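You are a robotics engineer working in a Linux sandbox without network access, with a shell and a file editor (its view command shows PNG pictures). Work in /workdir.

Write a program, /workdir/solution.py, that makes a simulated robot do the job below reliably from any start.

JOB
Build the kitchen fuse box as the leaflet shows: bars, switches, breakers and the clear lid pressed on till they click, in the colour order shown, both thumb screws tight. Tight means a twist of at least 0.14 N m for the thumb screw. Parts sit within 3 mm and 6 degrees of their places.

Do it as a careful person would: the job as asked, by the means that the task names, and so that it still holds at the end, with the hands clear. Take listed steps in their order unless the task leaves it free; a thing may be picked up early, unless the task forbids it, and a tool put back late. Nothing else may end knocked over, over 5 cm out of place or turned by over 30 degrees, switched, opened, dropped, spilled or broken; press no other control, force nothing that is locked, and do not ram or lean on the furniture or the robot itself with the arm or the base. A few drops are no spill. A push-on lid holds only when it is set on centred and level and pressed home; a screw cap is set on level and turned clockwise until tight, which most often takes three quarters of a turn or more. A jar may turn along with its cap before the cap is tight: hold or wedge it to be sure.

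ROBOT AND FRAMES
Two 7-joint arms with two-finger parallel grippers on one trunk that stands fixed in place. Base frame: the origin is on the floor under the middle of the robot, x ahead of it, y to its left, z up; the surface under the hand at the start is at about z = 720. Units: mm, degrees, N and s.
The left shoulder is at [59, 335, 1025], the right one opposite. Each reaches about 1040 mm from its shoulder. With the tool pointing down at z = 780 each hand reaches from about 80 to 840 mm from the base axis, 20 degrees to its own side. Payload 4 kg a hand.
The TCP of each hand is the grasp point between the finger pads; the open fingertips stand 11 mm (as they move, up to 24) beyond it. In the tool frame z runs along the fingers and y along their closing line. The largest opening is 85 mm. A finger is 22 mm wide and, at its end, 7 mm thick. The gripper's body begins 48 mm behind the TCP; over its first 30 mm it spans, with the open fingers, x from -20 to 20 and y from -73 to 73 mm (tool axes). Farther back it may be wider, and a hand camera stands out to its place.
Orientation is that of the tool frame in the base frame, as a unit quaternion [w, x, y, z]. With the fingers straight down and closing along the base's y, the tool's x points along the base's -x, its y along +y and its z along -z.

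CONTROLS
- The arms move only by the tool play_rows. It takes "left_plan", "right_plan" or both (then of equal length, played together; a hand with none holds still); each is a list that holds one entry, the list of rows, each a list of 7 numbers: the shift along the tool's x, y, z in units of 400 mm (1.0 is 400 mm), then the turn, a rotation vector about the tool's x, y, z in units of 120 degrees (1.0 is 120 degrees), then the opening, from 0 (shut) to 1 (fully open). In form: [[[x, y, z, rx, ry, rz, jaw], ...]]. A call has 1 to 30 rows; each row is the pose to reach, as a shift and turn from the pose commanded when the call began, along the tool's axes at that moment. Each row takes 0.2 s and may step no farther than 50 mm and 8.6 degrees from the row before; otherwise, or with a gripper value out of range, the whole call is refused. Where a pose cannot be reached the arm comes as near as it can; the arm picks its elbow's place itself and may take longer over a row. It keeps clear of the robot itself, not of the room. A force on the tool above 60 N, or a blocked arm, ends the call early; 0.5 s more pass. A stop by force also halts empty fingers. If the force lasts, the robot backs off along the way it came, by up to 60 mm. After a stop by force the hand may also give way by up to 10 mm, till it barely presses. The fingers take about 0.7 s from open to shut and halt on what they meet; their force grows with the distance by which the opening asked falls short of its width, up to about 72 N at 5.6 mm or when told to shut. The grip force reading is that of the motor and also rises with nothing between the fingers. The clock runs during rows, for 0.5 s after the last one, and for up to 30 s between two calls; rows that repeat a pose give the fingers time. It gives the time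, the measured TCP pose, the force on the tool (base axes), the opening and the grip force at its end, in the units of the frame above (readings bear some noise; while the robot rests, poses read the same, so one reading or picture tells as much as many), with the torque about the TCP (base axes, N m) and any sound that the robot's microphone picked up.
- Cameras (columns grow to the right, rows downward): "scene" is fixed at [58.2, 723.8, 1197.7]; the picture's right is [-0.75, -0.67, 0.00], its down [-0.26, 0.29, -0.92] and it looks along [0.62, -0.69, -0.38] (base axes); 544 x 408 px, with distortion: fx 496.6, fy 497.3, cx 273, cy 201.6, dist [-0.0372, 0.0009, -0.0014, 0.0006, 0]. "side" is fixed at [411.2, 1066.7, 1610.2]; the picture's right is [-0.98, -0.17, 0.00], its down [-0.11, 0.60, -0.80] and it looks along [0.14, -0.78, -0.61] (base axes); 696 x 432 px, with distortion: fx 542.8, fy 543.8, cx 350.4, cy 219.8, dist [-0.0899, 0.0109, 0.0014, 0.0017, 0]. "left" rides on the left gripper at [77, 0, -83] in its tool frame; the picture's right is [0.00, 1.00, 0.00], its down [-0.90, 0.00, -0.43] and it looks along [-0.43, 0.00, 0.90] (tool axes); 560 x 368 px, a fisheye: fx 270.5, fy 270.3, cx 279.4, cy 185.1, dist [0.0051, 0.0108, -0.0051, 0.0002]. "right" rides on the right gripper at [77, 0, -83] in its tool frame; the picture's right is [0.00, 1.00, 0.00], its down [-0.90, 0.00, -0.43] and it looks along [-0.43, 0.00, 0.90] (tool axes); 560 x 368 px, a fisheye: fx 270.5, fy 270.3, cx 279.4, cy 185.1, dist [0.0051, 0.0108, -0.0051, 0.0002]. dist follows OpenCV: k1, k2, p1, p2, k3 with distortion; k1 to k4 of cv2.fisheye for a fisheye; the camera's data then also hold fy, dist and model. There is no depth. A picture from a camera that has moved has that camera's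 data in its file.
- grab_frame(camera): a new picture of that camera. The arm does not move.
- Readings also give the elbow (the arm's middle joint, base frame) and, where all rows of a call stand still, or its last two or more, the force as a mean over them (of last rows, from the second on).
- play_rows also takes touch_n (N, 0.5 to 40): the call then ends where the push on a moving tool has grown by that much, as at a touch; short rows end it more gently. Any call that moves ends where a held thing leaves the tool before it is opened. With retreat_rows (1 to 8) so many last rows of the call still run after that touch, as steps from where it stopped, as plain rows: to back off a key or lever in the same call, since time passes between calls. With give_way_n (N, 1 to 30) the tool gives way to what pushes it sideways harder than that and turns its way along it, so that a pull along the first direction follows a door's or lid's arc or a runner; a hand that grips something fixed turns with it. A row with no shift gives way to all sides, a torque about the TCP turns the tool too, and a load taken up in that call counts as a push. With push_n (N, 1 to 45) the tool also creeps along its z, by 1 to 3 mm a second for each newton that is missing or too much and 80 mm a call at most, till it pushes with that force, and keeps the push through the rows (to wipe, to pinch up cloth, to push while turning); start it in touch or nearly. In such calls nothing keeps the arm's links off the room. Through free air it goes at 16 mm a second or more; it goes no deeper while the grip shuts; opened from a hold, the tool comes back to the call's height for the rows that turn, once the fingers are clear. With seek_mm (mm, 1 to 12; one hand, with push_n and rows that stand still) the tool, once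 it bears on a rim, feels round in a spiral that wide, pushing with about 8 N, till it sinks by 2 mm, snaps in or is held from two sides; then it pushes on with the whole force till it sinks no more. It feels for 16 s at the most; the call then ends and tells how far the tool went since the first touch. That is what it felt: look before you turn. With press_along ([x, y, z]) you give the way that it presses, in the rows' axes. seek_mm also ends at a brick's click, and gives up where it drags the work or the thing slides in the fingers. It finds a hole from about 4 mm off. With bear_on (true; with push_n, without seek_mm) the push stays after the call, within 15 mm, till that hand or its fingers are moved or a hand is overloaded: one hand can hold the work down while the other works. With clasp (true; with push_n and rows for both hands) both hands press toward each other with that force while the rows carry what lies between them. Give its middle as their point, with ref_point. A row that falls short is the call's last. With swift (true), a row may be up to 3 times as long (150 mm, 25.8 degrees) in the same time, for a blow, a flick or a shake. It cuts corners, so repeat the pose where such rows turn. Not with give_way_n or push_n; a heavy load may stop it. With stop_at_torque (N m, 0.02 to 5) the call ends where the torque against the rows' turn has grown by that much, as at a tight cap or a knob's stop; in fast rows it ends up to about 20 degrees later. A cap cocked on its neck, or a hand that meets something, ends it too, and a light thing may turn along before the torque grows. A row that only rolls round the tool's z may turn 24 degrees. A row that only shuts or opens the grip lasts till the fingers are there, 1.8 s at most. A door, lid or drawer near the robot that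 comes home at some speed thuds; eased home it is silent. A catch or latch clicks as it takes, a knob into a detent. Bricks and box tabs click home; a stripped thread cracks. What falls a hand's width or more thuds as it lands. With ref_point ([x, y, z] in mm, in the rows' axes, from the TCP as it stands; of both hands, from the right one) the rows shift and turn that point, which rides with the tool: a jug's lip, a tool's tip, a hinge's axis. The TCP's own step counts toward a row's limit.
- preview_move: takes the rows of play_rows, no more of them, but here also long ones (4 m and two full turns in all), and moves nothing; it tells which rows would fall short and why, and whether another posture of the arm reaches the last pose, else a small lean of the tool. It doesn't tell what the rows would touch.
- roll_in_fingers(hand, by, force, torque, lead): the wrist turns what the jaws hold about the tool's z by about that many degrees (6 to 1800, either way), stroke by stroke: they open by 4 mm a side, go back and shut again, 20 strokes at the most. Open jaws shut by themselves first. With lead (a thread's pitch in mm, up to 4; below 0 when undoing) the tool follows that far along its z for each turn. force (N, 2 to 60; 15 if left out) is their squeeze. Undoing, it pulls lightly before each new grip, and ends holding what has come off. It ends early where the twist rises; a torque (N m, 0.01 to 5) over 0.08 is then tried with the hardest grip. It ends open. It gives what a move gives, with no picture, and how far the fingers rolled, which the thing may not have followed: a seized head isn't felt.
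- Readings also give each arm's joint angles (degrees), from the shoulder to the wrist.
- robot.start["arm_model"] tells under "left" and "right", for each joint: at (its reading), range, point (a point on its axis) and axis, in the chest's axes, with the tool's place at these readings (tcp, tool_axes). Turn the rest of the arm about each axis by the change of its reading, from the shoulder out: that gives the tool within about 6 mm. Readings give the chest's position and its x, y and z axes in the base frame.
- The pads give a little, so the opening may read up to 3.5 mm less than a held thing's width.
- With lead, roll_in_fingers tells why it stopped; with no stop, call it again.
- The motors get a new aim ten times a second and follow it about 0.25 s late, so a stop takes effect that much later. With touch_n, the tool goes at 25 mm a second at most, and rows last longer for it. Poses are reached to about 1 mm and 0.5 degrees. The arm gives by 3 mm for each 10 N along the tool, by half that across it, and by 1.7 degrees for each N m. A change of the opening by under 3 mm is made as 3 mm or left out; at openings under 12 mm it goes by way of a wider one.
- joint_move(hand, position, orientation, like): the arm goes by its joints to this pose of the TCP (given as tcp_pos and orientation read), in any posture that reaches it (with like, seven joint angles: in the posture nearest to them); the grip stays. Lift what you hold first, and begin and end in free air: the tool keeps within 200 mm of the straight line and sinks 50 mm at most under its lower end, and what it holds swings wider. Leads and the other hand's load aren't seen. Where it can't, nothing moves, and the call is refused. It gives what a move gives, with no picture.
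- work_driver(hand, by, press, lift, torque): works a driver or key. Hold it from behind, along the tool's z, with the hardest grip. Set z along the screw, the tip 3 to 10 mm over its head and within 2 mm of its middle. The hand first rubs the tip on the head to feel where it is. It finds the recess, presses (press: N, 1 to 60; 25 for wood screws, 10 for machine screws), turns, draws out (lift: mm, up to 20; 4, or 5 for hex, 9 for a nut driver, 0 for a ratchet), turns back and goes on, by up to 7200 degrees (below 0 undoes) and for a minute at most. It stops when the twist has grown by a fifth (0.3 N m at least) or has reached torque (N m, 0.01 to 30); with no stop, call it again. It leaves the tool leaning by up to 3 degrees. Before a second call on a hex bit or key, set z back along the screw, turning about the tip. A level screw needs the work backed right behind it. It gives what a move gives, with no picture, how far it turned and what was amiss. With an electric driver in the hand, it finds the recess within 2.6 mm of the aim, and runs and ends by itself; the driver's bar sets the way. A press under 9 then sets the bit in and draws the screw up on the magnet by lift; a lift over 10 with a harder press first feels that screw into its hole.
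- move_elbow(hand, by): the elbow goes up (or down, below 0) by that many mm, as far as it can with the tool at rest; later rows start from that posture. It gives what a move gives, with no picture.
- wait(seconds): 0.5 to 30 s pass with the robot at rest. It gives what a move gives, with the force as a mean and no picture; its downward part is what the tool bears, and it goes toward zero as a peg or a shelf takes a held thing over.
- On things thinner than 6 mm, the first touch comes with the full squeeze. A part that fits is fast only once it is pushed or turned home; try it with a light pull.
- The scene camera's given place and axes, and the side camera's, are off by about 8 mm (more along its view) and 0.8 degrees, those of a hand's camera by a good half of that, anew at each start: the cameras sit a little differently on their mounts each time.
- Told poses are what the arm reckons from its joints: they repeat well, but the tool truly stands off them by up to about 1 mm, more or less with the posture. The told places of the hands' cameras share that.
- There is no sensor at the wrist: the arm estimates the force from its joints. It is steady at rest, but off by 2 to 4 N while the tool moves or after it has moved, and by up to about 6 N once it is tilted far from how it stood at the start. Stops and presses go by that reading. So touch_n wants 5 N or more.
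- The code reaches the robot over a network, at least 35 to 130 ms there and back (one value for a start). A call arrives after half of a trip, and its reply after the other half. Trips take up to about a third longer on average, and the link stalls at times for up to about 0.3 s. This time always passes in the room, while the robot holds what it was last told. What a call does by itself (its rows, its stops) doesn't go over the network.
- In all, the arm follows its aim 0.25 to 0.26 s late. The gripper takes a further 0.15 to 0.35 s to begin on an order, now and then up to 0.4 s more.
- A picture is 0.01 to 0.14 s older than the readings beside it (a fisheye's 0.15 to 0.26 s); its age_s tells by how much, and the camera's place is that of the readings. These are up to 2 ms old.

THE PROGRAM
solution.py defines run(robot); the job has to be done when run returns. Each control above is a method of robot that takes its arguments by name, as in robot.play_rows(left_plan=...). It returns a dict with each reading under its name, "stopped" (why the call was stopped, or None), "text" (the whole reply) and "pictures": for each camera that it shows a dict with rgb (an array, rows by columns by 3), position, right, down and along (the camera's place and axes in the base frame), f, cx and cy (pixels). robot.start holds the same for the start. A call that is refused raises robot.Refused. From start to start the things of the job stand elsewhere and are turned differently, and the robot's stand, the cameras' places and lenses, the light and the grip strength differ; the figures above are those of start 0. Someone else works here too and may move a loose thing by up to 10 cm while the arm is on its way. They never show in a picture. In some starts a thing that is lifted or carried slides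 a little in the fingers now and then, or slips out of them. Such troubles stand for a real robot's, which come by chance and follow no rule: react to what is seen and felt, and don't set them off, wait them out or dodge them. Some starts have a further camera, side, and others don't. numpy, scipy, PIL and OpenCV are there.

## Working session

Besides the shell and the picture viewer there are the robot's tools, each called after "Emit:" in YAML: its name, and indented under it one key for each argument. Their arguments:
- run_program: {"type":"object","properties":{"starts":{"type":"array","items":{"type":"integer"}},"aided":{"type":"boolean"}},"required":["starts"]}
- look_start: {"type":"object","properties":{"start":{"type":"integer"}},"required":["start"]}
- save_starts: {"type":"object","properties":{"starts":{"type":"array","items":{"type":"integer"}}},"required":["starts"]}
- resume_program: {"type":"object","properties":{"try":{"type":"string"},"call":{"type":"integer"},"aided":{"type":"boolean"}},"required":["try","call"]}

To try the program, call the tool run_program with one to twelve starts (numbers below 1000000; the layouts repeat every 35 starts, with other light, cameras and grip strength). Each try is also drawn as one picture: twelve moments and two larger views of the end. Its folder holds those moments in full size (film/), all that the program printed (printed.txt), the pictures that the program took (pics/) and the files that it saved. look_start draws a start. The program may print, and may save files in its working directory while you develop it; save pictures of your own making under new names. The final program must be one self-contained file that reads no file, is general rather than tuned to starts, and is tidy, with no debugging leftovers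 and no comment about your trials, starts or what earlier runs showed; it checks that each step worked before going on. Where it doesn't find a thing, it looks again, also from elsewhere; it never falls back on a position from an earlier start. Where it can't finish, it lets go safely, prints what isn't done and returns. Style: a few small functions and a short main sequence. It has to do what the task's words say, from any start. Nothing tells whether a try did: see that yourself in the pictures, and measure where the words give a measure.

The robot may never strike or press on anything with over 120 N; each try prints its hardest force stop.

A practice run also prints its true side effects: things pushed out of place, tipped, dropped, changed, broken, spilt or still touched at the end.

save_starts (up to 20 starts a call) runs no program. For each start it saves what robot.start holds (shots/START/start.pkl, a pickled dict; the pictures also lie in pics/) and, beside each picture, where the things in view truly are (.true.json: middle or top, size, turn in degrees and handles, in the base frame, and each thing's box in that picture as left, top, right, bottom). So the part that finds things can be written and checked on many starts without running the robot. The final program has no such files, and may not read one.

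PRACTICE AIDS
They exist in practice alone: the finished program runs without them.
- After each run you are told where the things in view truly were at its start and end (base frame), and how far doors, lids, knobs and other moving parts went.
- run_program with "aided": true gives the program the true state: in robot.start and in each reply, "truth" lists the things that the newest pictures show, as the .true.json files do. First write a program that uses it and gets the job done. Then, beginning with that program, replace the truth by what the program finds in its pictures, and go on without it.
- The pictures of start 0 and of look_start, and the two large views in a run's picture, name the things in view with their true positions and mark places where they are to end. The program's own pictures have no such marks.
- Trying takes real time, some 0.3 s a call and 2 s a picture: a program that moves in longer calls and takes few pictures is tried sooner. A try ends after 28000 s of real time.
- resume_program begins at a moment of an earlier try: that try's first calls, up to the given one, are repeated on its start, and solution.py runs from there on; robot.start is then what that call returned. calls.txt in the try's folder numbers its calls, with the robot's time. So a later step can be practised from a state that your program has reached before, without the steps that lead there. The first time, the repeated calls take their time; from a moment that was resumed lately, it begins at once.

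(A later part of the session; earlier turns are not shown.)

```bash
cd /workdir && cat src/c_view.py src/d_kin.py
```

```text
# ---------------------------------------------------------------- pictures and model fits

FREE, LEVEL = (10, 10, 10, 10, 10, 10), (10, 10, 10, 0.05, 0.05, 10)
WOBBLE, STEADY = np.repeat([0.4, 0.1], 3), np.repeat([0.02, 0.005], 3)
TONES = np.array([[1, 0, 1 / 3], [-1, -1, 1 / 3], [0, 1, 1 / 3]])
CAMERA = shift(77, 0, -83) @ turn(Y, -25.5) @ turn(Z, 90)


class Mount:
    """The correction from a hand camera's told place to its true one, and the colour that it shows for white."""

    def __init__(self):
        self.error, self.white = SAME, np.array([142, 136, 127])


class View:
    """One picture of a hand camera."""

    def __init__(self, picture, mount, opening):
        self.rgb, self.mount, self.opening = picture['rgb'].astype(np.float32), mount, opening
        self.focal, self.centre = np.array([picture['f'], picture['fy']]), np.array([picture['cx'], picture['cy']])
        self.dist, self.told = np.array(picture['dist']), camera_pose(picture)
        self.tool = self.told @ inv(CAMERA)

    @property
    def pose(self):
        return self.told @ self.mount.error

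    @property
    def hand(self):
        return hand_shape(round(self.opening)), self.tool

    def project(self, points):
        pose = self.pose
        local = (points - pose[:3, 3]) @ pose[:3, :3]
        off_axis = np.hypot(local[..., 0], local[..., 1]) + 1e-6
        angle = np.arctan2(off_axis, local[..., 2])
        scale = angle * np.polyval([*self.dist[::-1], 1], angle * angle) / off_axis
        return local[..., :2] * scale[..., None] * self.focal + self.centre

    def tones(self, points):
        """Red against green, blue against green and lightness, as logarithms, where the points fall."""
        return np.log((sample(self.rgb, self.project(points)) + 4) / (self.mount.white + 4)) @ TONES

    def inside(self, pixels, margin=3):
        size = np.array(self.rgb.shape[1::-1])
        return (pixels > margin).all(-1) & (pixels < size - margin).all(-1) & (norm(pixels - self.centre) < 285 - margin)


def camera_pose(picture):
    pose = shift(picture['position'])
    pose[:3, :3] = Rotation.from_matrix(np.array([picture[k] for k in ('right', 'down', 'along')]).T).as_matrix()
    return pose


def sample(image, pixels):
    """Values of an image between its pixels."""
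    flat = np.zeros((pixels.size // 2000 + 1, 1000, 2), np.float32)
    flat.ravel()[:pixels.size] = pixels.ravel()
    values = cv2.remap(image, flat, None, cv2.INTER_LINEAR, borderMode=cv2.BORDER_REPLICATE)
    return values.reshape((-1,) + image.shape[2:])[:pixels.size // 2].reshape(pixels.shape[:-1] + image.shape[2:])


def unhidden(view, points, keep, things):
    """Those of the kept points that are in the picture and behind none of the things."""
    keep = np.flatnonzero(keep)
    keep = keep[view.inside(view.project(points[keep]))]
    for shape, pose in [*things, view.hand]:
        keep = keep[~shape.hides(pose, view.pose[:3, 3], points[keep])]
    return keep


def seen_edges(view, shape, pose, others):
    """Indices of the shape's edge points that the view shows."""
    points = carry(pose, shape.edge)
    sight = unit((view.pose[:3, 3] - points) @ pose[:3, :3])
    a, b = (sight * shape.edge_a).sum(1), (sight * shape.edge_b).sum(1)
    smooth = (shape.edge_a * shape.edge_b).sum(1) > 0.5
    return unhidden(view, points, np.where(smooth, a * b < 0, np.maximum(a, b) > 0), [(shape, pose), *others])


def trace(view, points, along, reach):
    """For points on model edges: pixels across to the picture's edge, its strength, and pixels per mm of shift."""
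    pixels = view.project(points)
    slopes = np.stack([view.project(points + 0.1 * axis) - pixels for axis in (X, Y, Z)], -1) * 10
    tangent = unit((slopes @ along[..., None])[..., 0])
    normal = tangent[:, ::-1] * (1, -1)
    offsets = np.arange(-np.ceil(1.6 * reach) - 1.5, np.ceil(1.6 * reach) + 1.6, 0.5)
    line = pixels[:, None] + offsets[:, None] * normal[:, None]
    profile = sum(sample(view.rgb, line + k * tangent[:, None]) for k in (-1.5, 0, 1.5)) / 3
    contrast = norm(profile[:, 2:] - profile[:, :-2]) / np.sqrt(profile[:, 1:-1].mean(-1) / 120 + 0.1)
    offsets, before, here, after = offsets[2:-2], contrast[:, :-2], contrast[:, 1:-1], contrast[:, 2:]
    merit = np.sqrt(here) * ((here >= before) & (here >= after)) * np.exp(-0.5 * (offsets / reach) ** 2)
    if reach < 1.5:
        across, lengthwise = (d @ pixels.T - (d * pixels).sum(1)[:, None] for d in (normal, tangent))
        rival = (np.abs(lengthwise) < 4) & (np.abs(tangent @ tangent.T) > 0.9) & (np.abs(across) > 0.7)
        for side in BOTH:
            merit *= side * offsets <= np.where(rival & (side * across > 0), side * across / 2, 99).min(1)[:, None]
    best = np.arange(len(points)), merit.argmax(1)
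    fine = (before - after)[best] / (2 * (before + after - 2 * here)[best] - 1e-6)
    strength = here[best] * (merit[best] > 0)
    return offsets[best[1]] + 0.5 * fine.clip(-1, 1), strength ** 2 / (strength ** 2 + 100), (normal[:, None] @ slopes)[:, 0]


def leverage(slopes, points, pivot):
    """Pixels that each point moves for a small twist in the pivot's frame."""
    return np.c_[slopes @ pivot[:3, :3], np.radians(np.cross(points - pivot[:3, 3], slopes)) @ pivot[:3, :3]]


def twisted(pose, pivot, step):
    return pivot @ twist(step) @ inv(pivot) @ pose


def strict_mean(shares, weights):
    """A mean that counts a share near zero heavily."""
    return float(np.exp(np.average(np.log(np.maximum(shares, 0) + 0.08), weights=weights + 1e-9)) - 0.08)


def fit(shape, guess, views, others=(), slack=FREE, pivot=None, reaches=(3, 2, 1.2, 0.8), wobble=WOBBLE, remount=0.0):
    """Lays the shape's edges on those in the pictures; returns its pose and the share of its edges that were met.

    slack is the guess's uncertainty in the pivot's frame and wobble that of each camera place.
    With remount, the error that all pictures of one camera share is put into its mount.
    """
    pivot, count = guess if pivot is None else pivot, len(views)
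    same = np.array([[a.mount is b.mount for a in views] for b in views], float)
    doubt = np.kron(same, np.diag(remount * np.repeat([25, 0.25], 3))) + np.kron(np.eye(count), np.diag(wobble ** 2))
    prior = block_diag(np.diag(1 / np.square(slack)), inv(doubt))
    steps, seen = np.zeros((count + 1, 6)), [None] * count
    for stage, reach in enumerate(reaches):
        pose, rows, gaps, strengths, groups = twisted(guess, pivot, steps[0]), [], [], [], []
        for k, view in enumerate(views):
            place = twisted(pose, view.pose, -steps[k + 1])
            if stage % 2 == 0:
                seen[k] = seen_edges(view, shape, place, others)
            if len(seen[k]) > 3:
                points = carry(place, shape.edge[seen[k]])
                gap, strength, slopes = trace(view, points, shape.edge_along[seen[k]] @ place[:3, :3].T, reach)
                row = np.zeros((len(points), count + 1, 6))
                row[:, 0], row[:, k + 1] = leverage(slopes, points, pivot), -leverage(slopes, points, view.pose)
                rows.append(row.reshape(len(points), -1)), gaps.append(gap), strengths.append(strength)
                groups.append(shape.edge_group[seen[k]])
        if not rows:
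            return guess, 0.0
        rows, gaps, strengths = np.vstack(rows), np.concatenate(gaps), np.concatenate(strengths)
        step = np.zeros(steps.size)
        for _ in range(4):
            weighted = rows.T * strengths / (1 + (2 * (gaps - rows @ step) / reach) ** 2) / reach
            step = np.linalg.solve(weighted @ rows + prior, weighted @ gaps - prior @ steps.ravel())
        steps += step.reshape(-1, 6)
    for mount in {view.mount for view in views} if remount else ():
        mount.error = mount.error @ twist(steps[1:][[view.mount is mount for view in views]].mean(0))
    groups, met = np.concatenate(groups), strengths * np.exp(-((gaps - rows @ step) / 0.8) ** 2)
    sizes = np.bincount(groups)
    return twisted(guess, pivot, steps[0]), strict_mean(np.bincount(groups, met) / sizes.clip(1), np.sqrt(sizes))


# ---------------------------------------------------------------- arm kinematics

UPPER_ARM, FOREARM, HAND = 420.8, 314.6, 309.5
LONGEST_SPAN = 731
SWIVELS = np.radians([0, 20, -20, 40, -40, 60, -60])[:, None]


def ball_angles(r):
    """The turns about z, y and z again that make up these rotations."""
    return np.stack([np.arctan2(r[..., 1, 2], r[..., 0, 2]), np.arccos(r[..., 2, 2].clip(-1, 1)), np.arctan2(r[..., 2, 1], -r[..., 2, 0])], -1)


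class Kinematics:
    """Shoulder, elbow and wrist as ball, hinge and ball: close enough to choose a posture."""

    def __init__(self, start, side):
        model = start['arm_model'][side]
        chest = shift(start['chest position'])
        chest[:3, :3] = np.array(start['chest axes']).T
        points = carry(chest, np.array(model['point']))
        self.shoulder = np.r_[points[0, :2], points[1, 2]]
        self.signs = np.array([-1, 1, 1, 1, 1, 1, 1] if side == 'left' else [1, 1, -1, 1, -1, 1, -1])
        self.limits = np.array(model['range']).T
        self.heading, self.flange = chest[:3, :3], np.eye(3)
        self.flange = self.orientation(np.array(model['at'])).T @ self.heading @ np.array(model['tool_axes']).T

    def orientation(self, joints):
        angles = joints * self.signs
        upper, bend, wrist = (Rotation.from_euler('ZYZ', part, degrees=True).as_matrix()
                              for part in (angles[..., :3], angles[..., 3:4] * Y, angles[..., 4:]))
        return self.heading @ upper @ bend @ wrist @ self.flange

    def line(self, tools):
        """From the shoulder to the wrist."""
        return tools[..., :3, 3] - HAND * tools[..., :3, 2] - self.shoulder

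    def within_reach(self, tools):
        """The poses, drawn in towards the shoulder where they are too far out."""
        line, tools = self.line(tools), tools.copy()
        tools[..., :3, 3] -= unit(line) * np.maximum(norm(line) - LONGEST_SPAN, 0)[..., None]
        return tools

    def postures(self, tools):
        """Joint angles for tool poses, with the elbow in several places, and how awkward each set is."""
        line = self.line(tools)[..., None, :]
        span, out = norm(line).clip(0, LONGEST_SPAN)[..., None], unit(line)
        level = unit(np.cross(Z, out))
        hinge = np.cos(SWIVELS) * level + np.sin(SWIVELS) * np.cross(out, level)
        along = (span ** 2 + UPPER_ARM ** 2 - FOREARM ** 2) / (2 * span)
        elbow = along * out + np.sqrt((UPPER_ARM ** 2 - along ** 2).clip(0)) * np.cross(out, hinge)
        upper, fore = (np.stack([np.cross(hinge, link), hinge, link], -1) for link in (unit(elbow), unit(span * out - elbow)))
        bend = np.arccos((upper[..., 2] * fore[..., 2]).sum(-1, keepdims=True))
        wrist = np.swapaxes(fore, -1, -2) @ tools[..., None, :3, :3] @ self.flange.T
        joints = np.degrees(np.concatenate([ball_angles(self.heading.T @ upper), bend, ball_angles(wrist)], -1)) * self.signs
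        spare = np.delete(np.minimum(joints - self.limits[0], self.limits[1] - joints), 3, -1).min(-1)
        cramped = (1 - spare / 35).clip(0) ** 2 + (1 - np.abs(joints[..., 5]) / 35).clip(0) ** 2
        return joints, 1.5 * SWIVELS.T[0] ** 2 + 6 * cramped + 100 * (spare < 5)
```

```bash
cd /workdir && cat src/e_arm.py src/f_bench.py
```

```text
# ---------------------------------------------------------------- one arm

FULL_OPENING = 85
DOWN = turn(X, 180)


class Trouble(Exception):
    """A step did not go as planned."""


class Arm:
    """An arm with its gripper and its camera; load is the part in its fingers and held that part's pose in the tool frame."""

    def __init__(self, robot, side):
        self.robot, self.side, self.kinematics = robot, side, Kinematics(robot.start, side)
        self.parking = shift(self.kinematics.shoulder * (1, 1.35, 1) + 360 * X) @ turn(Y, -10) @ DOWN
        self.bias, self.mount, self.load, self.held, self.grip = np.zeros(3), Mount(), None, SAME, 0
        self.note(robot.start)
        self.jaw = min(self.width, FULL_OPENING)
        self.view(robot.start)

    def note(self, reply):
        """Takes in the readings of a reply."""
        position, quaternion, self.joints, self.width = (
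            np.array(reply[f'{self.side}_{name}']) for name in ('tcp_pos', 'orientation', 'joint angles', 'grip_width'))
        self.pose = shift(position - self.bias)
        self.pose[:3, :3] = Rotation.from_quat(np.roll(quaternion, -1)).as_matrix()
        self.text, self.stopped = reply['text'], reply.get('stopped') or ''
        if self.load:
            self.load.clicked |= 'snap' in self.text or 'click' in self.text
            if self.width < self.grip / 2:
                self.unload().lose('has slipped out of the fingers')

    def unload(self):
        """Takes the load to be no longer held, and to be where the fingers left it."""
        part, self.load = self.load, None
        part.place(self.pose @ self.held)
        return part

    def move(self, *goals, jaw=None, step=40, still=0, **options):
        """Goes straight from goal to goal, then rests for so many rows; tells whether it got there unhindered."""
        self.jaw = self.jaw if jaw is None else min(jaw, FULL_OPENING)
        path = [self.pose]
        for goal in goals:
            way = apart(goal, path[-1])
            count = int(max(norm(way[:3]) / step, norm(way[3:]) / 8)) + 1
            path += list(nudge(path[-1], way * np.arange(1, count + 1)[:, None] / count))
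        path = np.array(path[1:] + path[-1:] * still)
        while len(path):
            rows = untwist(inv(self.pose) @ path[:30]) / np.repeat([400, 120], 3)
            rows = np.c_[rows, np.full(len(rows), self.jaw / FULL_OPENING)]
            self.note(self.robot.play_rows(**{f'{self.side}_plan': [rows.tolist()]}, **options))
            if 'left the tool' in self.stopped:
                path = path[norm(apart(path[:30], self.pose)).argmin():]
            elif self.stopped or 'out of reach' in self.text:
                return False
            else:
                path = path[30:]
        return True

    def posture(self, goal, *later):
        """Joint angles for a pose, with the elbow where it also suits the later poses."""
        joints, awkward = self.kinematics.postures(np.array([goal, *later]))
        wraps = np.abs(np.diff(joints, axis=0)).max((0, 2), initial=0) > 180
        return joints[0, (awkward.max(0) + 50 * wraps + np.abs(joints[0] - self.joints).max(1) / 100).argmin()]

    def swing(self, goal, posture):
        """Goes by the joints through free air."""
        quaternion = np.roll(Rotation.from_matrix(goal[:3, :3]).as_quat(), 1)
        self.note(self.robot.joint_move(hand=self.side, position=(goal[:3, 3] + self.bias).tolist(),
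                                        orientation=quaternion.tolist(), like=posture.tolist()))

    def column(self, tool, *heights, along_pads=False):
        """Poses from one height over a tool pose to another, drawn in where they would be out of reach."""
        way = unit(Z - along_pads * tool[2, 1] * tool[:3, 1])
        count = int(abs(heights[1] - heights[0]) / 39) + 2
        return self.kinematics.within_reach(np.array([shift(way * height) @ tool for height in np.linspace(*heights, count)]))

    def view(self, reply):
        """The reply's picture; its camera place shows by how much the position readings are off."""
        view = View(reply['pictures'][self.side], self.mount, float(self.width))
        self.bias = self.bias + self.pose[:3, 3] - view.tool[:3, 3]
        self.pose[:3, 3] = view.tool[:3, 3]
        return view

    def look(self):
        return self.view(self.robot.grab_frame(camera=self.side))


# ---------------------------------------------------------------- the bench and what is on it

TABLE, TABLE_EDGE = 720, 460
MAT_TOP = TABLE + MAT_THICKNESS
AREA_LOW, AREA_SIZE = np.array([400, -800]), (700, 1600)
BENCH_LOW, BENCH_HIGH = np.array([450, -750]), np.array([1050, 650])


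class Thing:
    """Something on the bench.

    twins counts the turns about its z after which it is the same; ups are the sides that it may have on top, odd_ups unlikely ones.
    """

    def __init__(self, name, shape, pose=None, twins=1, ups=(Z,), odd_ups=()):
        self.name, self.shape, self.ups, self.odd_ups = name, shape, ups, odd_ups
        self.twins, self.pose = np.array([turn(Z, k * 360 / twins) for k in range(twins)]), None
        if pose is not None:
            self.place(pose)

    def place(self, pose):
        self.pose, self.relief = pose, relief(self.shape, pose)

    @property
    def middle(self):
        return middle_of(self.shape, self.pose)[:3, 3]

    def resting(self, up):
        """Its pose with that side on top, lying on the origin."""
        axis = np.cross(up, Z)
        pose = turn(unit(axis) if axis.any() else X, np.degrees(np.arccos(up[2]))) @ shift(-self.shape.centre)
        return shift(0, 0, -carry(pose, self.shape.corners)[:, 2].min()) @ pose


def middle_of(shape, pose):
    return pose @ shift(shape.centre)


def relief(shape, pose):
    """The cells of the height map that a shape covers, and its height over each."""
    corners = carry(pose, shape.corners)[:, :2] - AREA_LOW
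    low, high = (np.clip(c, 0, AREA_SIZE).astype(int) for c in (corners.min(0), corners.max(0) + 2))
    tops, slopes = np.zeros(high - low, np.float32), 1 / (pose[2, :3] + 1e-9)
    for block, own in zip(shape.blocks, corners.reshape(-1, 8, 2)):
        first, last = (np.clip(c, low, high).astype(int) for c in (own.min(0), own.max(0) + 2))
        cells = np.stack(np.mgrid[first[0]:last[0], first[1]:last[1]], -1) + AREA_LOW
        local = (cells - pose[:2, 3]) @ pose[:2, :3] - pose[2, 3] * pose[2, :3] - block.mid
        reach = (block.half + 0.3) * np.abs(slopes)
        enter, leave = (-local * slopes - reach).max(-1), (-local * slopes + reach).min(-1)
        met = enter < leave
        if block.round and abs(pose[2, 2]) > 0.99:
            met &= norm(local[..., :2] + leave[..., None] * pose[2, :2]) < block.half[0]
        patch = tops[tuple(map(slice, first - low, last - low))]
        np.maximum(patch, leave * met, out=patch)
    return tuple(map(slice, low, high)), tops


def height_map(things, margin=0):
    """How high the things stand over each square millimetre, widened by a margin."""
    heights = np.full(AREA_SIZE, TABLE, np.float32)
    for cells, tops in (thing.relief for thing in things):
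        np.maximum(heights[cells], tops, out=heights[cells])
    return cv2.dilate(heights, cv2.getStructuringElement(cv2.MORPH_ELLIPSE, (2 * margin + 1,) * 2))


def height_at(heights, points):
    cells = np.clip(points[..., :2] - AREA_LOW + 0.5, 0, np.array(AREA_SIZE) - 1).astype(int)
    return heights[cells[..., 0], cells[..., 1]]


def solids(things):
    return [(thing.shape, thing.pose) for thing in things]


# ---------------------------------------------------------------- finding things by colour and outline

HUES = {'red': (-4, 0.3), 'cloth': (-46, 0.42), 'orange': (-50, 0.4), 'brass': (-72, 0.38), 'yellow': (-84, 0.38),
        'green': (-141, 0.3), 'blue': (122, 0.18), 'purple': (61, 0.2)}
SHADES = {'white': (-0.65, 9), 'grey': (-0.95, 0.7), 'steel': (-1.2, 9), 'dark': (-9, -0.25)}
CELL, LEVELS = 3, 12 * np.arange(8)
LATTICE = np.array(list(itertools.product((-1, 0, 1), repeat=3)))
SEARCH_STEPS = np.r_[np.zeros((1, 6)), np.eye(6), -np.eye(6)]


def likeness(colour, tones):
    """How like the colour the tones are, from -1 to 1."""
    red, blue, light = np.moveaxis(tones, -1, 0)
    depth = np.hypot(red, blue)
    if colour == 'clear':
        return np.clip(blue * 12 + 1.6, -1, 1)
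    if colour == 'metal':
        pale = (depth < 0.3) & (red > -0.05) & (light > -0.25)
        return np.maximum(likeness('brass', tones), pale * 1.7 - 1)
    if colour in HUES:
        hue, least = HUES[colour]
        off = (np.degrees(np.arctan2(blue, red)) - hue + 180) % 360 - 180
        return 2 / (1 + (off / 18) ** 4) / (1 + (least / (depth + 1e-3)) ** 6) - 1
    low, high = SHADES[colour]
    neutral = 1 / (1 + (depth / (0.105 + 0.08 * np.maximum(-0.7 - light, 0))) ** 6)
    return 2 * neutral * np.clip(np.minimum(light - low, high - light) * 4 + 0.5, 0, 1) - 1


def probes(shape, pose, eye):
    """For each colour: points that should show it, with weights above zero, and points beside them that should not."""
    eye, groups = carry(inv(pose), eye[None])[0], []
    facing = (unit(eye - shape.face) * shape.face_out).sum(1) * ~shape.hides(SAME, eye, shape.face)
    outward = unit(shape.edge_a + shape.edge_b) * shape.step
    edge_seen = ~shape.hides(SAME, eye, shape.edge)
    for colour, piece in shape.pieces.items():
        inside = np.flatnonzero((shape.face_colour == colour) & (facing > 0.25))
        beside = np.flatnonzero((shape.edge_colour == colour) & edge_seen)
        beside = beside[~piece.hides(SAME, eye, 2 * shape.edge[beside] + 0.8 * outward[beside] - eye)]
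        if colour != 'mark' and len(inside) and len(beside):
            share = facing[inside].sum() ** 0.3
            inside, beside = inside[::len(inside) // 50 + 1], beside[::len(beside) // 50 + 1]
            weights = np.r_[facing[inside] / facing[inside].sum(), np.full(len(beside), -1 / len(beside))]
            groups.append((colour, np.r_[shape.face[inside], (shape.edge + outward)[beside]], weights * share))
    total = sum(np.abs(weights).sum() for _, _, weights in groups)
    return [(colour, points, weights / total) for colour, points, weights in groups]


def silhouettes(view, others):
    """A mask of the pixels that show the other things or the hand."""
    mask = np.zeros(view.rgb.shape[:2], np.uint8)
    for shape, pose in [*others, view.hand]:
        for block in shape.blocks:
            outline = view.project(carry(pose, block.mid + block.half * LATTICE))
            cv2.fillConvexPoly(mask, cv2.convexHull(outline.round().astype(np.int32)), 1)
    return cv2.dilate(mask, np.ones((3, 3)))


class Scan:
    """The bench from above: at several heights, what the pictures most nearly overhead show that is not yet known."""

    def __init__(self, views, known, low, high):
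        points = np.stack(np.meshgrid(LEVELS, *map(np.arange, low, high, (CELL, CELL)), indexing='ij'), -1)[..., [1, 2, 0]].astype(np.float32)
        self.heights = height_map(known)
        points[..., 2] += np.minimum(height_at(self.heights, points), MAT_TOP)
        self.floor, flat = points[0], points.reshape(-1, 3)
        steep = np.array([unit(view.pose[:3, 3].astype(np.float32) - flat)[:, 2] for view in views])
        for view, own in zip(views, steep):
            near = np.flatnonzero(own > 0.7)
            pixels = view.project(flat[near])
            own[near] += view.inside(pixels) & (sample(silhouettes(view, solids(known[1:])), pixels) == 0)
        tones = np.full((3, *flat.shape), np.nan, np.float32)
        for rank, chosen in enumerate(np.argsort(-steep, 0)[:3]):
            for index, view in enumerate(views):
                seen = (chosen == index) & (steep[index] > 1)
                tones[rank, seen] = view.tones(flat[seen])
        self.tones, self.layers = tones.reshape(3, *points.shape), {}

    def layer(self, colour, depth):
        """How well so many pictures agree on this colour at each spot and height."""
        if (colour, depth) not in self.layers:
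            like = likeness(colour, self.tones[:depth])
            mean = np.nansum(like, 0) / np.isfinite(like).sum(0).clip(1)
            self.layers[colour, depth] = np.nan_to_num((mean + np.fmin.reduce(like)) / 2, nan=-1).astype(np.float32)
        return self.layers[colour, depth]

    def spots(self, shape, rest, depth, count):
        """The places and headings at which the top view of a resting shape fits best."""
        pad, size = int(norm(shape.high - shape.low) / CELL), self.floor.shape[:2]
        groups = [(np.pad(self.layer(colour, depth), ((0,), (pad,), (pad,)), 'edge'), points, weights)
                  for colour, points, weights in probes(shape, rest, 900 * Z)]
        best, best_yaw = np.full(size, -1.0), np.zeros(size)
        for yaw in range(0, 360, 12):
            score = np.zeros(size, np.float32)
            for layer, points, weights in groups:
                cells = np.round((carry(turn(Z, yaw) @ rest, points) - Z) / (CELL, CELL, 12)).astype(int) + (pad, pad, 0)
                for (i, j, k), weight in zip(cells, weights):
                    cv2.scaleAdd(layer[min(max(k, 0), len(LEVELS) - 1), i:i + size[0], j:j + size[1]], weight, score, score)
            best_yaw[score > best], best = yaw, np.maximum(best, score)
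        peaks = sorted(map(tuple, np.argwhere((best == cv2.dilate(best, np.ones((9, 9)))) & (best > 0.12))), key=lambda cell: -best[cell])
        spots = (shift(self.floor[cell]) @ turn(Z, best_yaw[cell]) for cell in peaks)
        return list(itertools.islice((spot for spot in spots if rests_on(self.heights, shape, spot @ rest, 0.45)), count))

    def guesses(self, thing, ups, count, mix):
        """Likely poses of a thing; with mix, each spot is tried with every side on top."""
        rests, found = [thing.resting(up) for up in ups], []
        for rest, depth in itertools.product(rests, (1, 3)):
            for spot, other in itertools.product(self.spots(thing.shape, rest, depth, count), rests if mix else [rest]):
                if all(np.abs(apart(spot @ other, pose) / (5, 5, 5, 15, 15, 15)).max() > 1 for pose in found):
                    found.append(spot @ other)
        return found


def colour_tests(shape, pose, views, others):
    """The probes that each picture shows of a shape near this pose; those beside it must not fall on the others."""
    tests = []
    for view in views:
        eye = view.pose[:3, 3]
        for colour, points, weights in probes(shape, pose, eye):
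            seen = unhidden(view, eye + (carry(pose, points) - eye) * np.where(weights < 0, 1.6, 1)[:, None], weights != 0, others)
            tests.append((view, colour, points[seen], weights[seen]))
    return tests


def colour_scores(tests, poses):
    """For each test, how well the colours in its picture fit the poses."""
    return np.array([likeness(colour, view.tones(carry(poses, points))) @ weights for view, colour, points, weights in tests])


def colour_mark(tests, pose):
    """From 0 to 1: how well each of the colours fits."""
    if not tests:
        return 0.0
    colours = np.unique([colour for _, colour, *_ in tests], return_inverse=True)[1]
    totals = np.bincount(colours, [np.abs(weights).sum() for *_, weights in tests])
    return strict_mean(np.bincount(colours, colour_scores(tests, pose)) / (totals + 0.05), totals)


def settle(shape, pose, views, others, sizes, freedom=np.ones(6)):
    """Shifts and turns a guess about its middle until the colours fit no better."""
    scale = freedom * np.repeat([1, 100 / norm(shape.high - shape.low)], 3)
    for size in sizes:
        tests = colour_tests(shape, pose, views, others)
        for _ in range(8 if tests else 0):
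            middle = middle_of(shape, pose)
            gains = colour_scores(tests, nudge(middle, SEARCH_STEPS * scale * size) @ shift(-shape.centre)).sum(0)
            steps = np.r_[SEARCH_STEPS[[0, gains.argmax()]], [unit(np.maximum(gains - gains[0], 0) @ SEARCH_STEPS) * k for k in (0.7, 1.4)]]
            poses = nudge(middle, steps * scale * size) @ shift(-shape.centre)
            best = colour_scores(tests, poses).sum(0).argmax()
            pose = poses[best]
            if best == 0:
                break
    return pose


def nearest_views(views, point, count=5):
    """The pictures that show a spot from closest by."""
    clear = [view for view in views if len(unhidden(view, point[None], [True], []))]
    return sorted(clear, key=lambda view: norm(view.pose[:3, 3] - point) / unit(view.pose[:3, 3] - point)[2])[:count]


def neighbours(shape, pose, others):
    """Those of the others that stand close enough to hide part of a shape."""
    middle, size = middle_of(shape, pose)[None, :3, 3], norm(shape.high - shape.low) / 2
    return [(other, place) for other, place in others
            if norm((np.abs(carry(inv(place), middle)[0] - other.centre) - (other.high - other.low) / 2).clip(0)) < size + 50]


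def refine(shape, guess, views, others):
    """The pose near a guess that fits colours and edges best, and a mark from 0 to 1 for that fit."""
    views, others = nearest_views(views, middle_of(shape, guess)[:3, 3]), neighbours(shape, guess, others)
    pose = settle(shape, guess, views, others, (5, 2.5))
    if colour_mark(colour_tests(shape, pose, views, others), pose) < 0.12:
        return pose, 0.0
    pose, support = fit(shape, pose, views, others, pivot=middle_of(shape, pose), reaches=(3, 2, 1.5, 1.2, 0.8))
    return pose, abs(support * colour_mark(colour_tests(shape, pose, views, others), pose)) ** 0.5


def rests_on(heights, shape, pose, sunk=0.2):
    """Whether a shape at this pose lies on the bench, and neither floats nor sticks in something else."""
    points = carry(pose, shape.face)
    below = height_at(heights, points)
    return (np.mean(points[:, 2] < below - 5) < sunk and np.mean(points[:, 2] < np.minimum(below, MAT_TOP) - 7) < sunk / 4
            and (points[:, 2] - below).min() < 8 and points[:, 0].mean() > TABLE_EDGE + 11)


def reversed_pose(shape, pose):
    """The pose turned half round about the vertical through its middle."""
    return nudge(middle_of(shape, pose), 180 * np.eye(6)[5]) @ shift(-shape.centre)


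def standing(shape, pose, mark):
    """The rank of a fit: shapes of several colours prove more than plain ones, and things seldom lean or stand on their heads."""
    lean = np.degrees(np.arccos(np.abs(pose[2, :3]).max().clip(0, 1)))
    return mark + 0.06 * len(shape.pieces) - 0.004 * np.clip(lean - 8, 0, 30) - 0.08 * (pose[2, 2] < -0.7)


def find(things, views, known, low=BENCH_LOW, high=BENCH_HIGH):
    """Places those of the things that the pictures show, the best fits first."""
    known = list(known)
    for stage, least in enumerate((0.53, 0.42, 0.33)):
        missing, fits = [thing for thing in things if thing.pose is None], []
        scan = missing and Scan(views, known, low, high)
        for shape, thing in {thing.shape: thing for thing in missing}.items():
            count = 1 + stage + sum(other.shape is shape for other in missing)
            for guess in scan.guesses(thing, thing.ups + thing.odd_ups * (stage == 2), count, stage > 0):
                pose, mark = refine(shape, guess, views, solids(known[1:]))
                fits.append((shape, pose, mark))
                if mark > 0.3 and (len(thing.twins) == 1 or pose[2, 2] < 0.8):
                    fits.append((shape, *refine(shape, reversed_pose(shape, pose), views, solids(known[1:]))))
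        for shape, pose, mark in sorted(fits, key=lambda found: -standing(*found)):
            thing = next((thing for thing in missing if thing.shape is shape and thing.pose is None), None)
            if thing and mark > least and rests_on(height_map(known), shape, pose):
                thing.place(pose)
                thing.mark = mark
                known.append(thing)


def find_leaflet(views, box, others):
    """The pose of the leaflet, which leans back on its stand behind the box."""
    grid = np.array([(x, y, -MAT_THICKNESS, 0, 0, yaw) for x in range(110, 260, 15) for y in range(-200, 201, 20) for yaw in range(-25, 26, 5)])
    poses = box @ twist(grid) @ turn(Y, 30)
    pose, views = poses[len(poses) // 2], nearest_views(views, carry(box, 200 * X[None])[0])
    for _ in range(2):
        pose = poses[colour_scores(colour_tests(LEAFLET, pose, views, others), poses).sum(0).argmax()]
    return fit(LEAFLET, settle(LEAFLET, pose, views, others, (8, 4, 2), np.array([1, 1, 0, 0, 0, 1])), views, others, slack=(5, 5, 1, 0.3, 1, 3))


def find_heaps(scan):
    """Cuboids round the heaps of cloth."""
    mask = cv2.morphologyEx(np.uint8(scan.layer('cloth', 3)[0] > -0.05), cv2.MORPH_OPEN, np.ones((5, 5)))
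    for j, i, wide, long, area in cv2.connectedComponentsWithStats(mask)[2][1:]:
        if area * CELL ** 2 > 8000:
            blocks = [Block('', long * CELL - 2 * inset, wide * CELL - 2 * inset, (0, top)) for inset, top in ((0, 70), (25, 125))]
            yield Thing('cloth', Shape(blocks, 0), shift(*scan.floor[i + long // 2, j + wide // 2, :2], TABLE))
```

```bash
cd /workdir && cat src/h_plan.py src/i_kit.py
```

```text
# ---------------------------------------------------------------- choosing grasps

PLAY = 7
HOP_COST = 3.5
MARGINS, TIGHT = ((2, 4), (5, 12)), ((1, 4), (4, 12))
WRIST = [disc('', 0, 0, 43, (-150, -95)), disc('', 0, 0, 48, (-250, -150)), Block('', (45, 104), 46, (-125, -68))]
Grip = collections.namedtuple('Grip', 'tools costs width')
Hop = collections.namedtuple('Hop', 'arm start grasp width target cost')


def skin(blocks, step, sides=1):
    """Points over the faces of blocks, or with two sides only along their edges."""
    points = []
    for block in blocks:
        grid = np.array(list(itertools.product(*(np.linspace(-1, 1, int(2 * half / step) + 2) for half in block.half))))
        grid = grid[(np.abs(grid) == 1).sum(1) >= sides]
        if block.round:
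            grid[:, :2] /= norm(grid[:, :2]).clip(1)[:, None]
        points.append(block.mid + grid * block.half)
    return np.vstack(points).astype(np.float32)


@functools.cache
def hand_points(width):
    """Points on the fingers, wherever they are while they shut on this width, and points on the rest of the hand."""
    opening, tip = min(width + PLAY, FULL_OPENING), fingertip(width)
    pads, blocks = [Block('', 22, (s * width / 2, s * (opening / 2 + 7)), (tip - 37.5, tip)) for s in BOTH], hand_shape(opening).blocks
    rest, kept = np.r_[skin(blocks[4:], 15), skin(WRIST, 25)], []
    rest = rest[np.argsort(-norm(rest * (2, 1, 1) + 150 * Z))]
    while len(rest):
        kept.append(rest[0])
        rest = rest[norm(rest - rest[0]) > np.clip(-rest[0, 2] / 3, 9, 30)]
    return np.r_[skin(pads, 5.6, 2), skin(blocks[2:4], 8, 2)], np.array(kept)


def clear_of(shape, tools, width, axis=0 * X):
    """Indices of the tool poses at which the hand touches the shape at most on its faces across the axis."""
    keep = np.arange(len(tools))
    for points, (margin, _) in zip(hand_points(width), MARGINS):
        points = carry(tools[keep], points)
        for mid, half in zip(shape.mids, shape.halves + np.where(axis, -0.5, margin)):
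            clear = ~(np.abs(points - mid.astype(np.float32)) < half).all(-1).any(-1)
            keep, points = keep[clear], points[clear]
    return keep


def grip_across(axis, shape, block, sides=BOTH):
    """The tool poses, in a part's frame, at which the pads take one of its blocks; one side will do for a part with twins."""
    width, a, b, tips = 2 * block.half @ axis, np.roll(axis, 1), np.roll(axis, 2), []
    for side, angle in itertools.product(sides, range(0, 360, 15)):
        tip = shift(block.mid) @ turn(axis, angle)
        tip[:3, :3] = tip[:3, :3] @ np.array([side * a, side * axis, -b]).T
        steps = (spread(block.half @ way + 6, np.clip(block.half @ way / 3.5, 1.8, 12)) for way in (a, b))
        tips += [shift(u * a + v * b) @ tip for u, v in itertools.product(*steps)]
    face = np.array([block.mid + (u * a + v * b) * block.half for u, v in itertools.product(spread(1, 1 / 6), repeat=2)])
    local = carry(inv(tips), face)
    touched = (np.abs(local[..., 0]) < 10) & (np.abs(local[..., 2] + 18.75) < 18)
    share = (touched.mean(1) * max(1, 4 * (block.half @ a) * (block.half @ b) / 450)).clip(0, 1)
    lever = norm(touched @ face / touched.sum(1, keepdims=True).clip(1) - shape.centre)
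    tools, costs = np.float32(tips @ shift(0, 0, -fingertip(width)))[share > 0.16], (4 * (1 - share) ** 2 + lever / 40)[share > 0.16]
    keep = clear_of(shape, tools, width, axis)
    return Grip(tools[keep], costs[keep], width)


def pinched(shape, tips, least):
    """For fingertip poses at which the pads would meet a shape nearly face to face: tool poses, slants and widths."""
    local = carry(np.float32(inv(tips)), np.float32(shape.edge))
    x, y, z = np.moveaxis(local, -1, 0)
    between, on_pad, contacts = (np.abs(x) < 12) & (z < 1), (np.abs(x) < 9.5) & (z < -1.5), []
    for side in BOTH:
        met = on_pad & (side * y > np.where(between, side * y, -99).max(1, keepdims=True) - 1)
        contacts.append(np.where(met.any(1)[:, None], (met[:, None] @ local)[:, 0] / met.sum(1, keepdims=True).clip(1), -side * 99))
    across, middle = contacts[0] - contacts[1], (contacts[0] + contacts[1]) / 2
    slants, widths = norm(across[:, ::2]) / across[:, 1].clip(1), np.ceil(across[:, 1] / 3 + 0.3).astype(int) * 3
    good = (across[:, 1] > least) & (slants < 0.5)
    return (tips @ twist(np.c_[middle * Y - fingertip(least / 0.75) * Z, 0 * middle]))[good], slants[good], widths[good]


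class Room:
    """The space that the things on the bench leave to the hands."""

    def __init__(self, arms, things, margins=MARGINS):
        self.arms, self.margins = arms, margins
        self.maps = {margin: height_map(things, margin) for margin in (0, *np.ravel(margins))}

    def costs(self, tools, width, rise=30):
        """For each arm, what speaks against each pose, come to from so far above: lean, stretch, posture and crowding."""
        flat = tools.reshape(-1, 4, 4).astype(np.float32)
        lines = np.array([arm.kinematics.line(flat) for arm in self.arms])
        spans, lean = np.maximum(norm(lines) + 4, norm(lines + rise * Z)), np.degrees(np.arccos(-flat[:, 2, 2].clip(-1, 1)))
        reached = (lean < 63) & (spans < LONGEST_SPAN) & (spans > 330)
        costs, keep = (lean / 45) ** 2 + ((spans - 695).clip(0) / 35) ** 2, np.flatnonzero(reached.any(0))
        for points, (least, ample) in zip(hand_points(width), self.margins):
            points = carry(flat[keep], points)
            clear = (points[..., 2] - height_at(self.maps[least], points)).min(1) > 0.7 * least
            keep, points = keep[clear], points[clear]
            costs[:, keep] += (1 - (points[..., 2] - height_at(self.maps[ample], points)).min(1) / ample).clip(0, 1)
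        total = np.full(costs.shape, np.inf, np.float32)
        for index, arm in enumerate(self.arms):
            own = keep[reached[index, keep]]
            total[index, own] = costs[index, own] + arm.kinematics.postures(flat[own])[1].min(1) / 2
        return np.where(total < 40, total, np.inf).reshape(len(self.arms), *tools.shape[:-2])

    def holds(self, part, grips, pose, rise=30):
        """The costs of holding a part at a pose, by arm, twin and grasp."""
        return np.concatenate([self.costs(pose @ part.twins[:, None] @ grip.tools, grip.width, rise) for grip in grips], -1)

    def reaches(self, part):
        return np.isfinite(self.holds(part, part.grips, part.pose)).any()

    def pinches(self, part):
        """Grasps that meet a small part askew from the robot's side: good enough to lift it out of a tight spot."""
        chance, found = np.random.default_rng(0), []
        for _ in range(50):
            tips = twist(chance.uniform((-16, 0, -3, 0, 0, 0), (16, 0, 8, 0, 0, 0), (8000, 6)))
            turns = twist(np.zeros((len(tips), 6)))
            turns[:, :3, :3] = Rotation.from_euler('ZXY', chance.uniform((-55, -14, -40), (55, 14, -5), (len(tips), 3)), degrees=True).as_matrix()
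            tips = inv(part.pose) @ shift(part.middle) @ turns @ DOWN @ tips
            found.append(pinched(part.shape, tips, 0.75 * part.grips[0].width))
        tools, slants, widths = map(np.concatenate, zip(*found))
        for width in np.unique(widths):
            own = np.flatnonzero(widths == width)
            totals = self.costs(part.pose @ tools[own], width, 10).min(0) + 4 * slants[own]
            best = own[totals.argsort()[:min(np.isfinite(totals).sum(), 20)]]
            yield Grip(tools[best], 4 * slants[best], width)

    def rests(self, part, on_table=False):
        """Poses in which a part can be put down on free stretches of the mat, or lying on the table in front of it."""
        heights, size, spots = self.maps[0], norm(part.shape.high - part.shape.low) / 2, []
        floor, ground = (TABLE, np.roll(heights, -58, 0) > MAT_TOP - 2) if on_table else (MAT_TOP, heights > MAT_TOP - 2)
        clear, airy, footing = (cv2.distanceTransform(np.uint8(mask), cv2.DIST_L2, 5) for mask in (heights < floor + 2, heights < MAT_TOP + 15, ground))
        space = np.minimum(clear, footing * max(1, size / 75))
        cells = np.argwhere(space[::4, ::4] > 20) * 4
        merit = np.minimum(airy[tuple(cells.T)], 90) + 2 * np.minimum(space[tuple(cells.T)], max(45, size)) - 0.2 * np.abs(cells[:, 0] - 200)
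        while len(cells) and len(spots) < 6:
            spots.append(cells[merit.argmax()])
            far = norm(cells - spots[-1]) > 90
            cells, merit = cells[far], merit[far]
        poses = [shift(*(spot + AREA_LOW), floor) @ turn(Z, yaw) @ part.resting(up)
                 for spot, yaw, up in itertools.product(spots, range(0, 360, 30), part.steady_ups) if not (on_table and up[2])]
        core = part.shape.centre + (part.shape.edge - part.shape.centre) / max(1, size / 50)
        return [pose for pose in poses if min(height_at(clear, carry(pose, part.shape.edge)).min(), height_at(footing, carry(pose, core)).min()) > 4]


def cheapest_hop(room, part, grips, targets, ends, rise=30):
    """The best grasp of a part, and the target to bring it to; ends are the costs at the targets, by arm, twin and grasp."""
    start = room.holds(part, grips, part.pose, rise) + np.concatenate([grip.costs for grip in grips])
    totals = start.min(1) + np.min(ends, (0, 2), initial=np.inf) if targets else np.array([])
    if not np.isfinite(totals).any():
        return None
    arm, grasp = np.unravel_index(totals.argmin(), totals.shape)
    target, twin = divmod(np.argmin([end[arm, :, grasp] for end in ends]), len(part.twins))
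    tool, width = [(tool, grip.width) for grip in grips for tool in grip.tools][grasp]
    return Hop(room.arms[arm], part.pose @ part.twins[start[arm, :, grasp].argmin()], tool, width, targets[target] @ part.twins[twin], totals.min())


def hop_to_seat(room, part, seat):
    """The first move of the cheapest way to bring a part to its seat, with put-downs and new grasps where needed."""
    quality = np.concatenate([grip.costs for grip in part.grips])
    targets = [shift(0, 0, height) @ seat for height in part.releases]
    ends = [1.5 * room.holds(part, part.grips, target, 50) + quality * part.snaps + height / 8 for target, height in zip(targets, part.releases)]
    hop = cheapest_hop(room, part, part.grips, targets, ends)
    if (hop and hop.cost < HOP_COST + 5) or not room.reaches(part):
        return hop
    rests, stops = [], []
    for on_table in (False, True):
        more = room.rests(part, on_table)
        rests, stops = rests + more, stops + [room.holds(part, part.grips, rest) for rest in more]
        later, onward = [], np.min(ends, (0, 2))
        for _ in range(3 if rests else 0):
            later = np.array(stops) + HOP_COST + (np.min(stops, 2) + quality + onward).min((1, 2))[:, None, None, None]
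            onward = np.minimum(onward, later.min((0, 2)))
        if hop := cheapest_hop(room, part, part.grips, targets + rests, [*ends, *later]):
            return hop


def hop_aside(room, part, away_from):
    """A move that puts a part down in the open, well away from a spot, by a square grasp or else askew."""
    rests = room.rests(part)
    nearness = [4 * np.clip(1.5 - norm(middle_of(part.shape, rest)[:3, 3] - away_from) / 130, 0, 1) for rest in rests]
    grips = part.grips if room.reaches(part) else list(room.pinches(part))
    return cheapest_hop(room, part, grips, rests, [room.holds(part, grips, rest) + near for rest, near in zip(rests, nearness)], 10)


# ---------------------------------------------------------------- the leaflet's steps

RAIL = (('main switch', 'red', 2), ('earth leakage switch', 'yellow', 2), ('purple breaker', 'purple', 1), ('blue breaker', 'blue', 1),
        ('black breaker', 'dark', 1), ('black breaker', 'dark', 1), ('orange breaker', 'orange', 1), ('green breaker', 'green', 1),
        ('blank module', 'grey', 1))


class Part(Thing):
    """A thing that goes into the box.

    seat is its place in the box, releases are the heights above that at which the fingers may let go,
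    and entry is the height within which it is in its guides. It comes down a sidestep clear of its neighbour.
    """

    def __init__(self, name, shape, grips, seat, entry, snaps=False, releases=(0,), sidestep=0, steady_ups=None, **symmetry):
        super().__init__(name, shape, **symmetry)
        self.grips, self.seat, self.entry, self.snaps, self.releases, self.sidestep = grips, seat, entry, snaps, releases, sidestep
        self.steady_ups, self.sure, self.clicked, self.fitted = steady_ups or self.ups, False, False, False

    def lose(self, why):
        """Marks it as to be looked for."""
        self.sure = False
        raise Trouble(f'the {self.name} {why}')

    def offset(self, pose):
        """By how many mm and degrees it is off a pose."""
        ways = apart(middle_of(self.shape, self.pose @ self.twins), middle_of(self.shape, pose))
        return norm(ways[:, :3]).min(), norm(ways[:, 3:]).min()


def grommets():
    rubber = Block('', 10, 31.8, (0, 28.8))
    grips = [grip_across(X, GROMMET, rubber, [1]), grip_across(Y, GROMMET, rubber, [1]), grip_across(Z, GROMMET, rubber)]
    return [Part('grommet', GROMMET, grips, shift(83.5, k * SLOT_PITCH, 10.6), 20, releases=(0, 4, 8, 12, 16), twins=2, ups=(Z, X), odd_ups=(Y,))
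            for k in (1, 0, -1)]


def bars():
    shape, plastic = bar_shape('blue'), Block('', 14, 56, (0, 20))
    grips = [grip_across(X, shape, plastic, [1]), grip_across(Y, shape, plastic, [1]), grip_across(Z, shape, Block('', 10, 51.6, (0, 27)))]
    return [*(Part(f'{colour} bar', bar_shape(colour), grips, shift(56, y, 3), 4.5, True, twins=2, ups=(Z, X), odd_ups=(-Z,))
              for colour, y in (('blue', 42), ('green', -42))),
            Part('busbar', BUSBAR, [grip_across(X, BUSBAR, Block('', 12, 160, (2, 21.6)))], shift(-53, 1.5 * PITCH, 3), 6.5, True, odd_ups=(-X, -Z))]


@functools.cache
def module_grips(ways):
    shape, width = module_shape('red', ways), 18 * ways - 0.2
    return [grip_across(X, shape, Block('', 45, width, (49, 67))), grip_across(Y, shape, Block('', 45, width, (10, 67))),
            *(grip_across(axis, shape, Block('', (s * 23, s * 41), width, (0, 49))) for s in BOTH for axis in (Y, Z))]


def modules():
    """The switches, the breakers and the blank, from right to left."""
    start = -5.5 * PITCH
    for name, colour, ways in RAIL:
        symmetry = dict(twins=2, ups=(Z, Y), odd_ups=(X,)) if colour == 'grey' else dict(ups=(Z, Y, -Y), odd_ups=(X, -X))
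        yield Part(name, module_shape(colour, ways), module_grips(ways), shift(0, start + ways * PITCH / 2, 5.9), 3.2, True, sidestep=4, **symmetry)
        start += ways * PITCH


def closures():
    knob = [grip_across(X, SCREW, Block('', 19.8, 6, (17, 30)), [1])]
    return [Part('cover', COVER, [grip_across(X, COVER, Block('', (40.5, 52.5), 109, (18.8, 33)))], shift(0, 0, 40.5), 6),
            *(Part('thumb screw', SCREW, knob, shift(*s * POST, 44.1), 8.5, releases=(4.7,), steady_ups=(X,), twins=24, ups=(Z, X), odd_ups=(-Z,))
              for s in (-1, 1)),
            Part('clear lid', LID, [grip_across(X, LID, Block('', 53, 212, (0, 28)), [1])], shift(0, 0, 60.5), 6, True, twins=2)]


def kit():
    """All parts in the order in which they go in."""
    return [*grommets(), *bars(), *modules(), *closures()]
```

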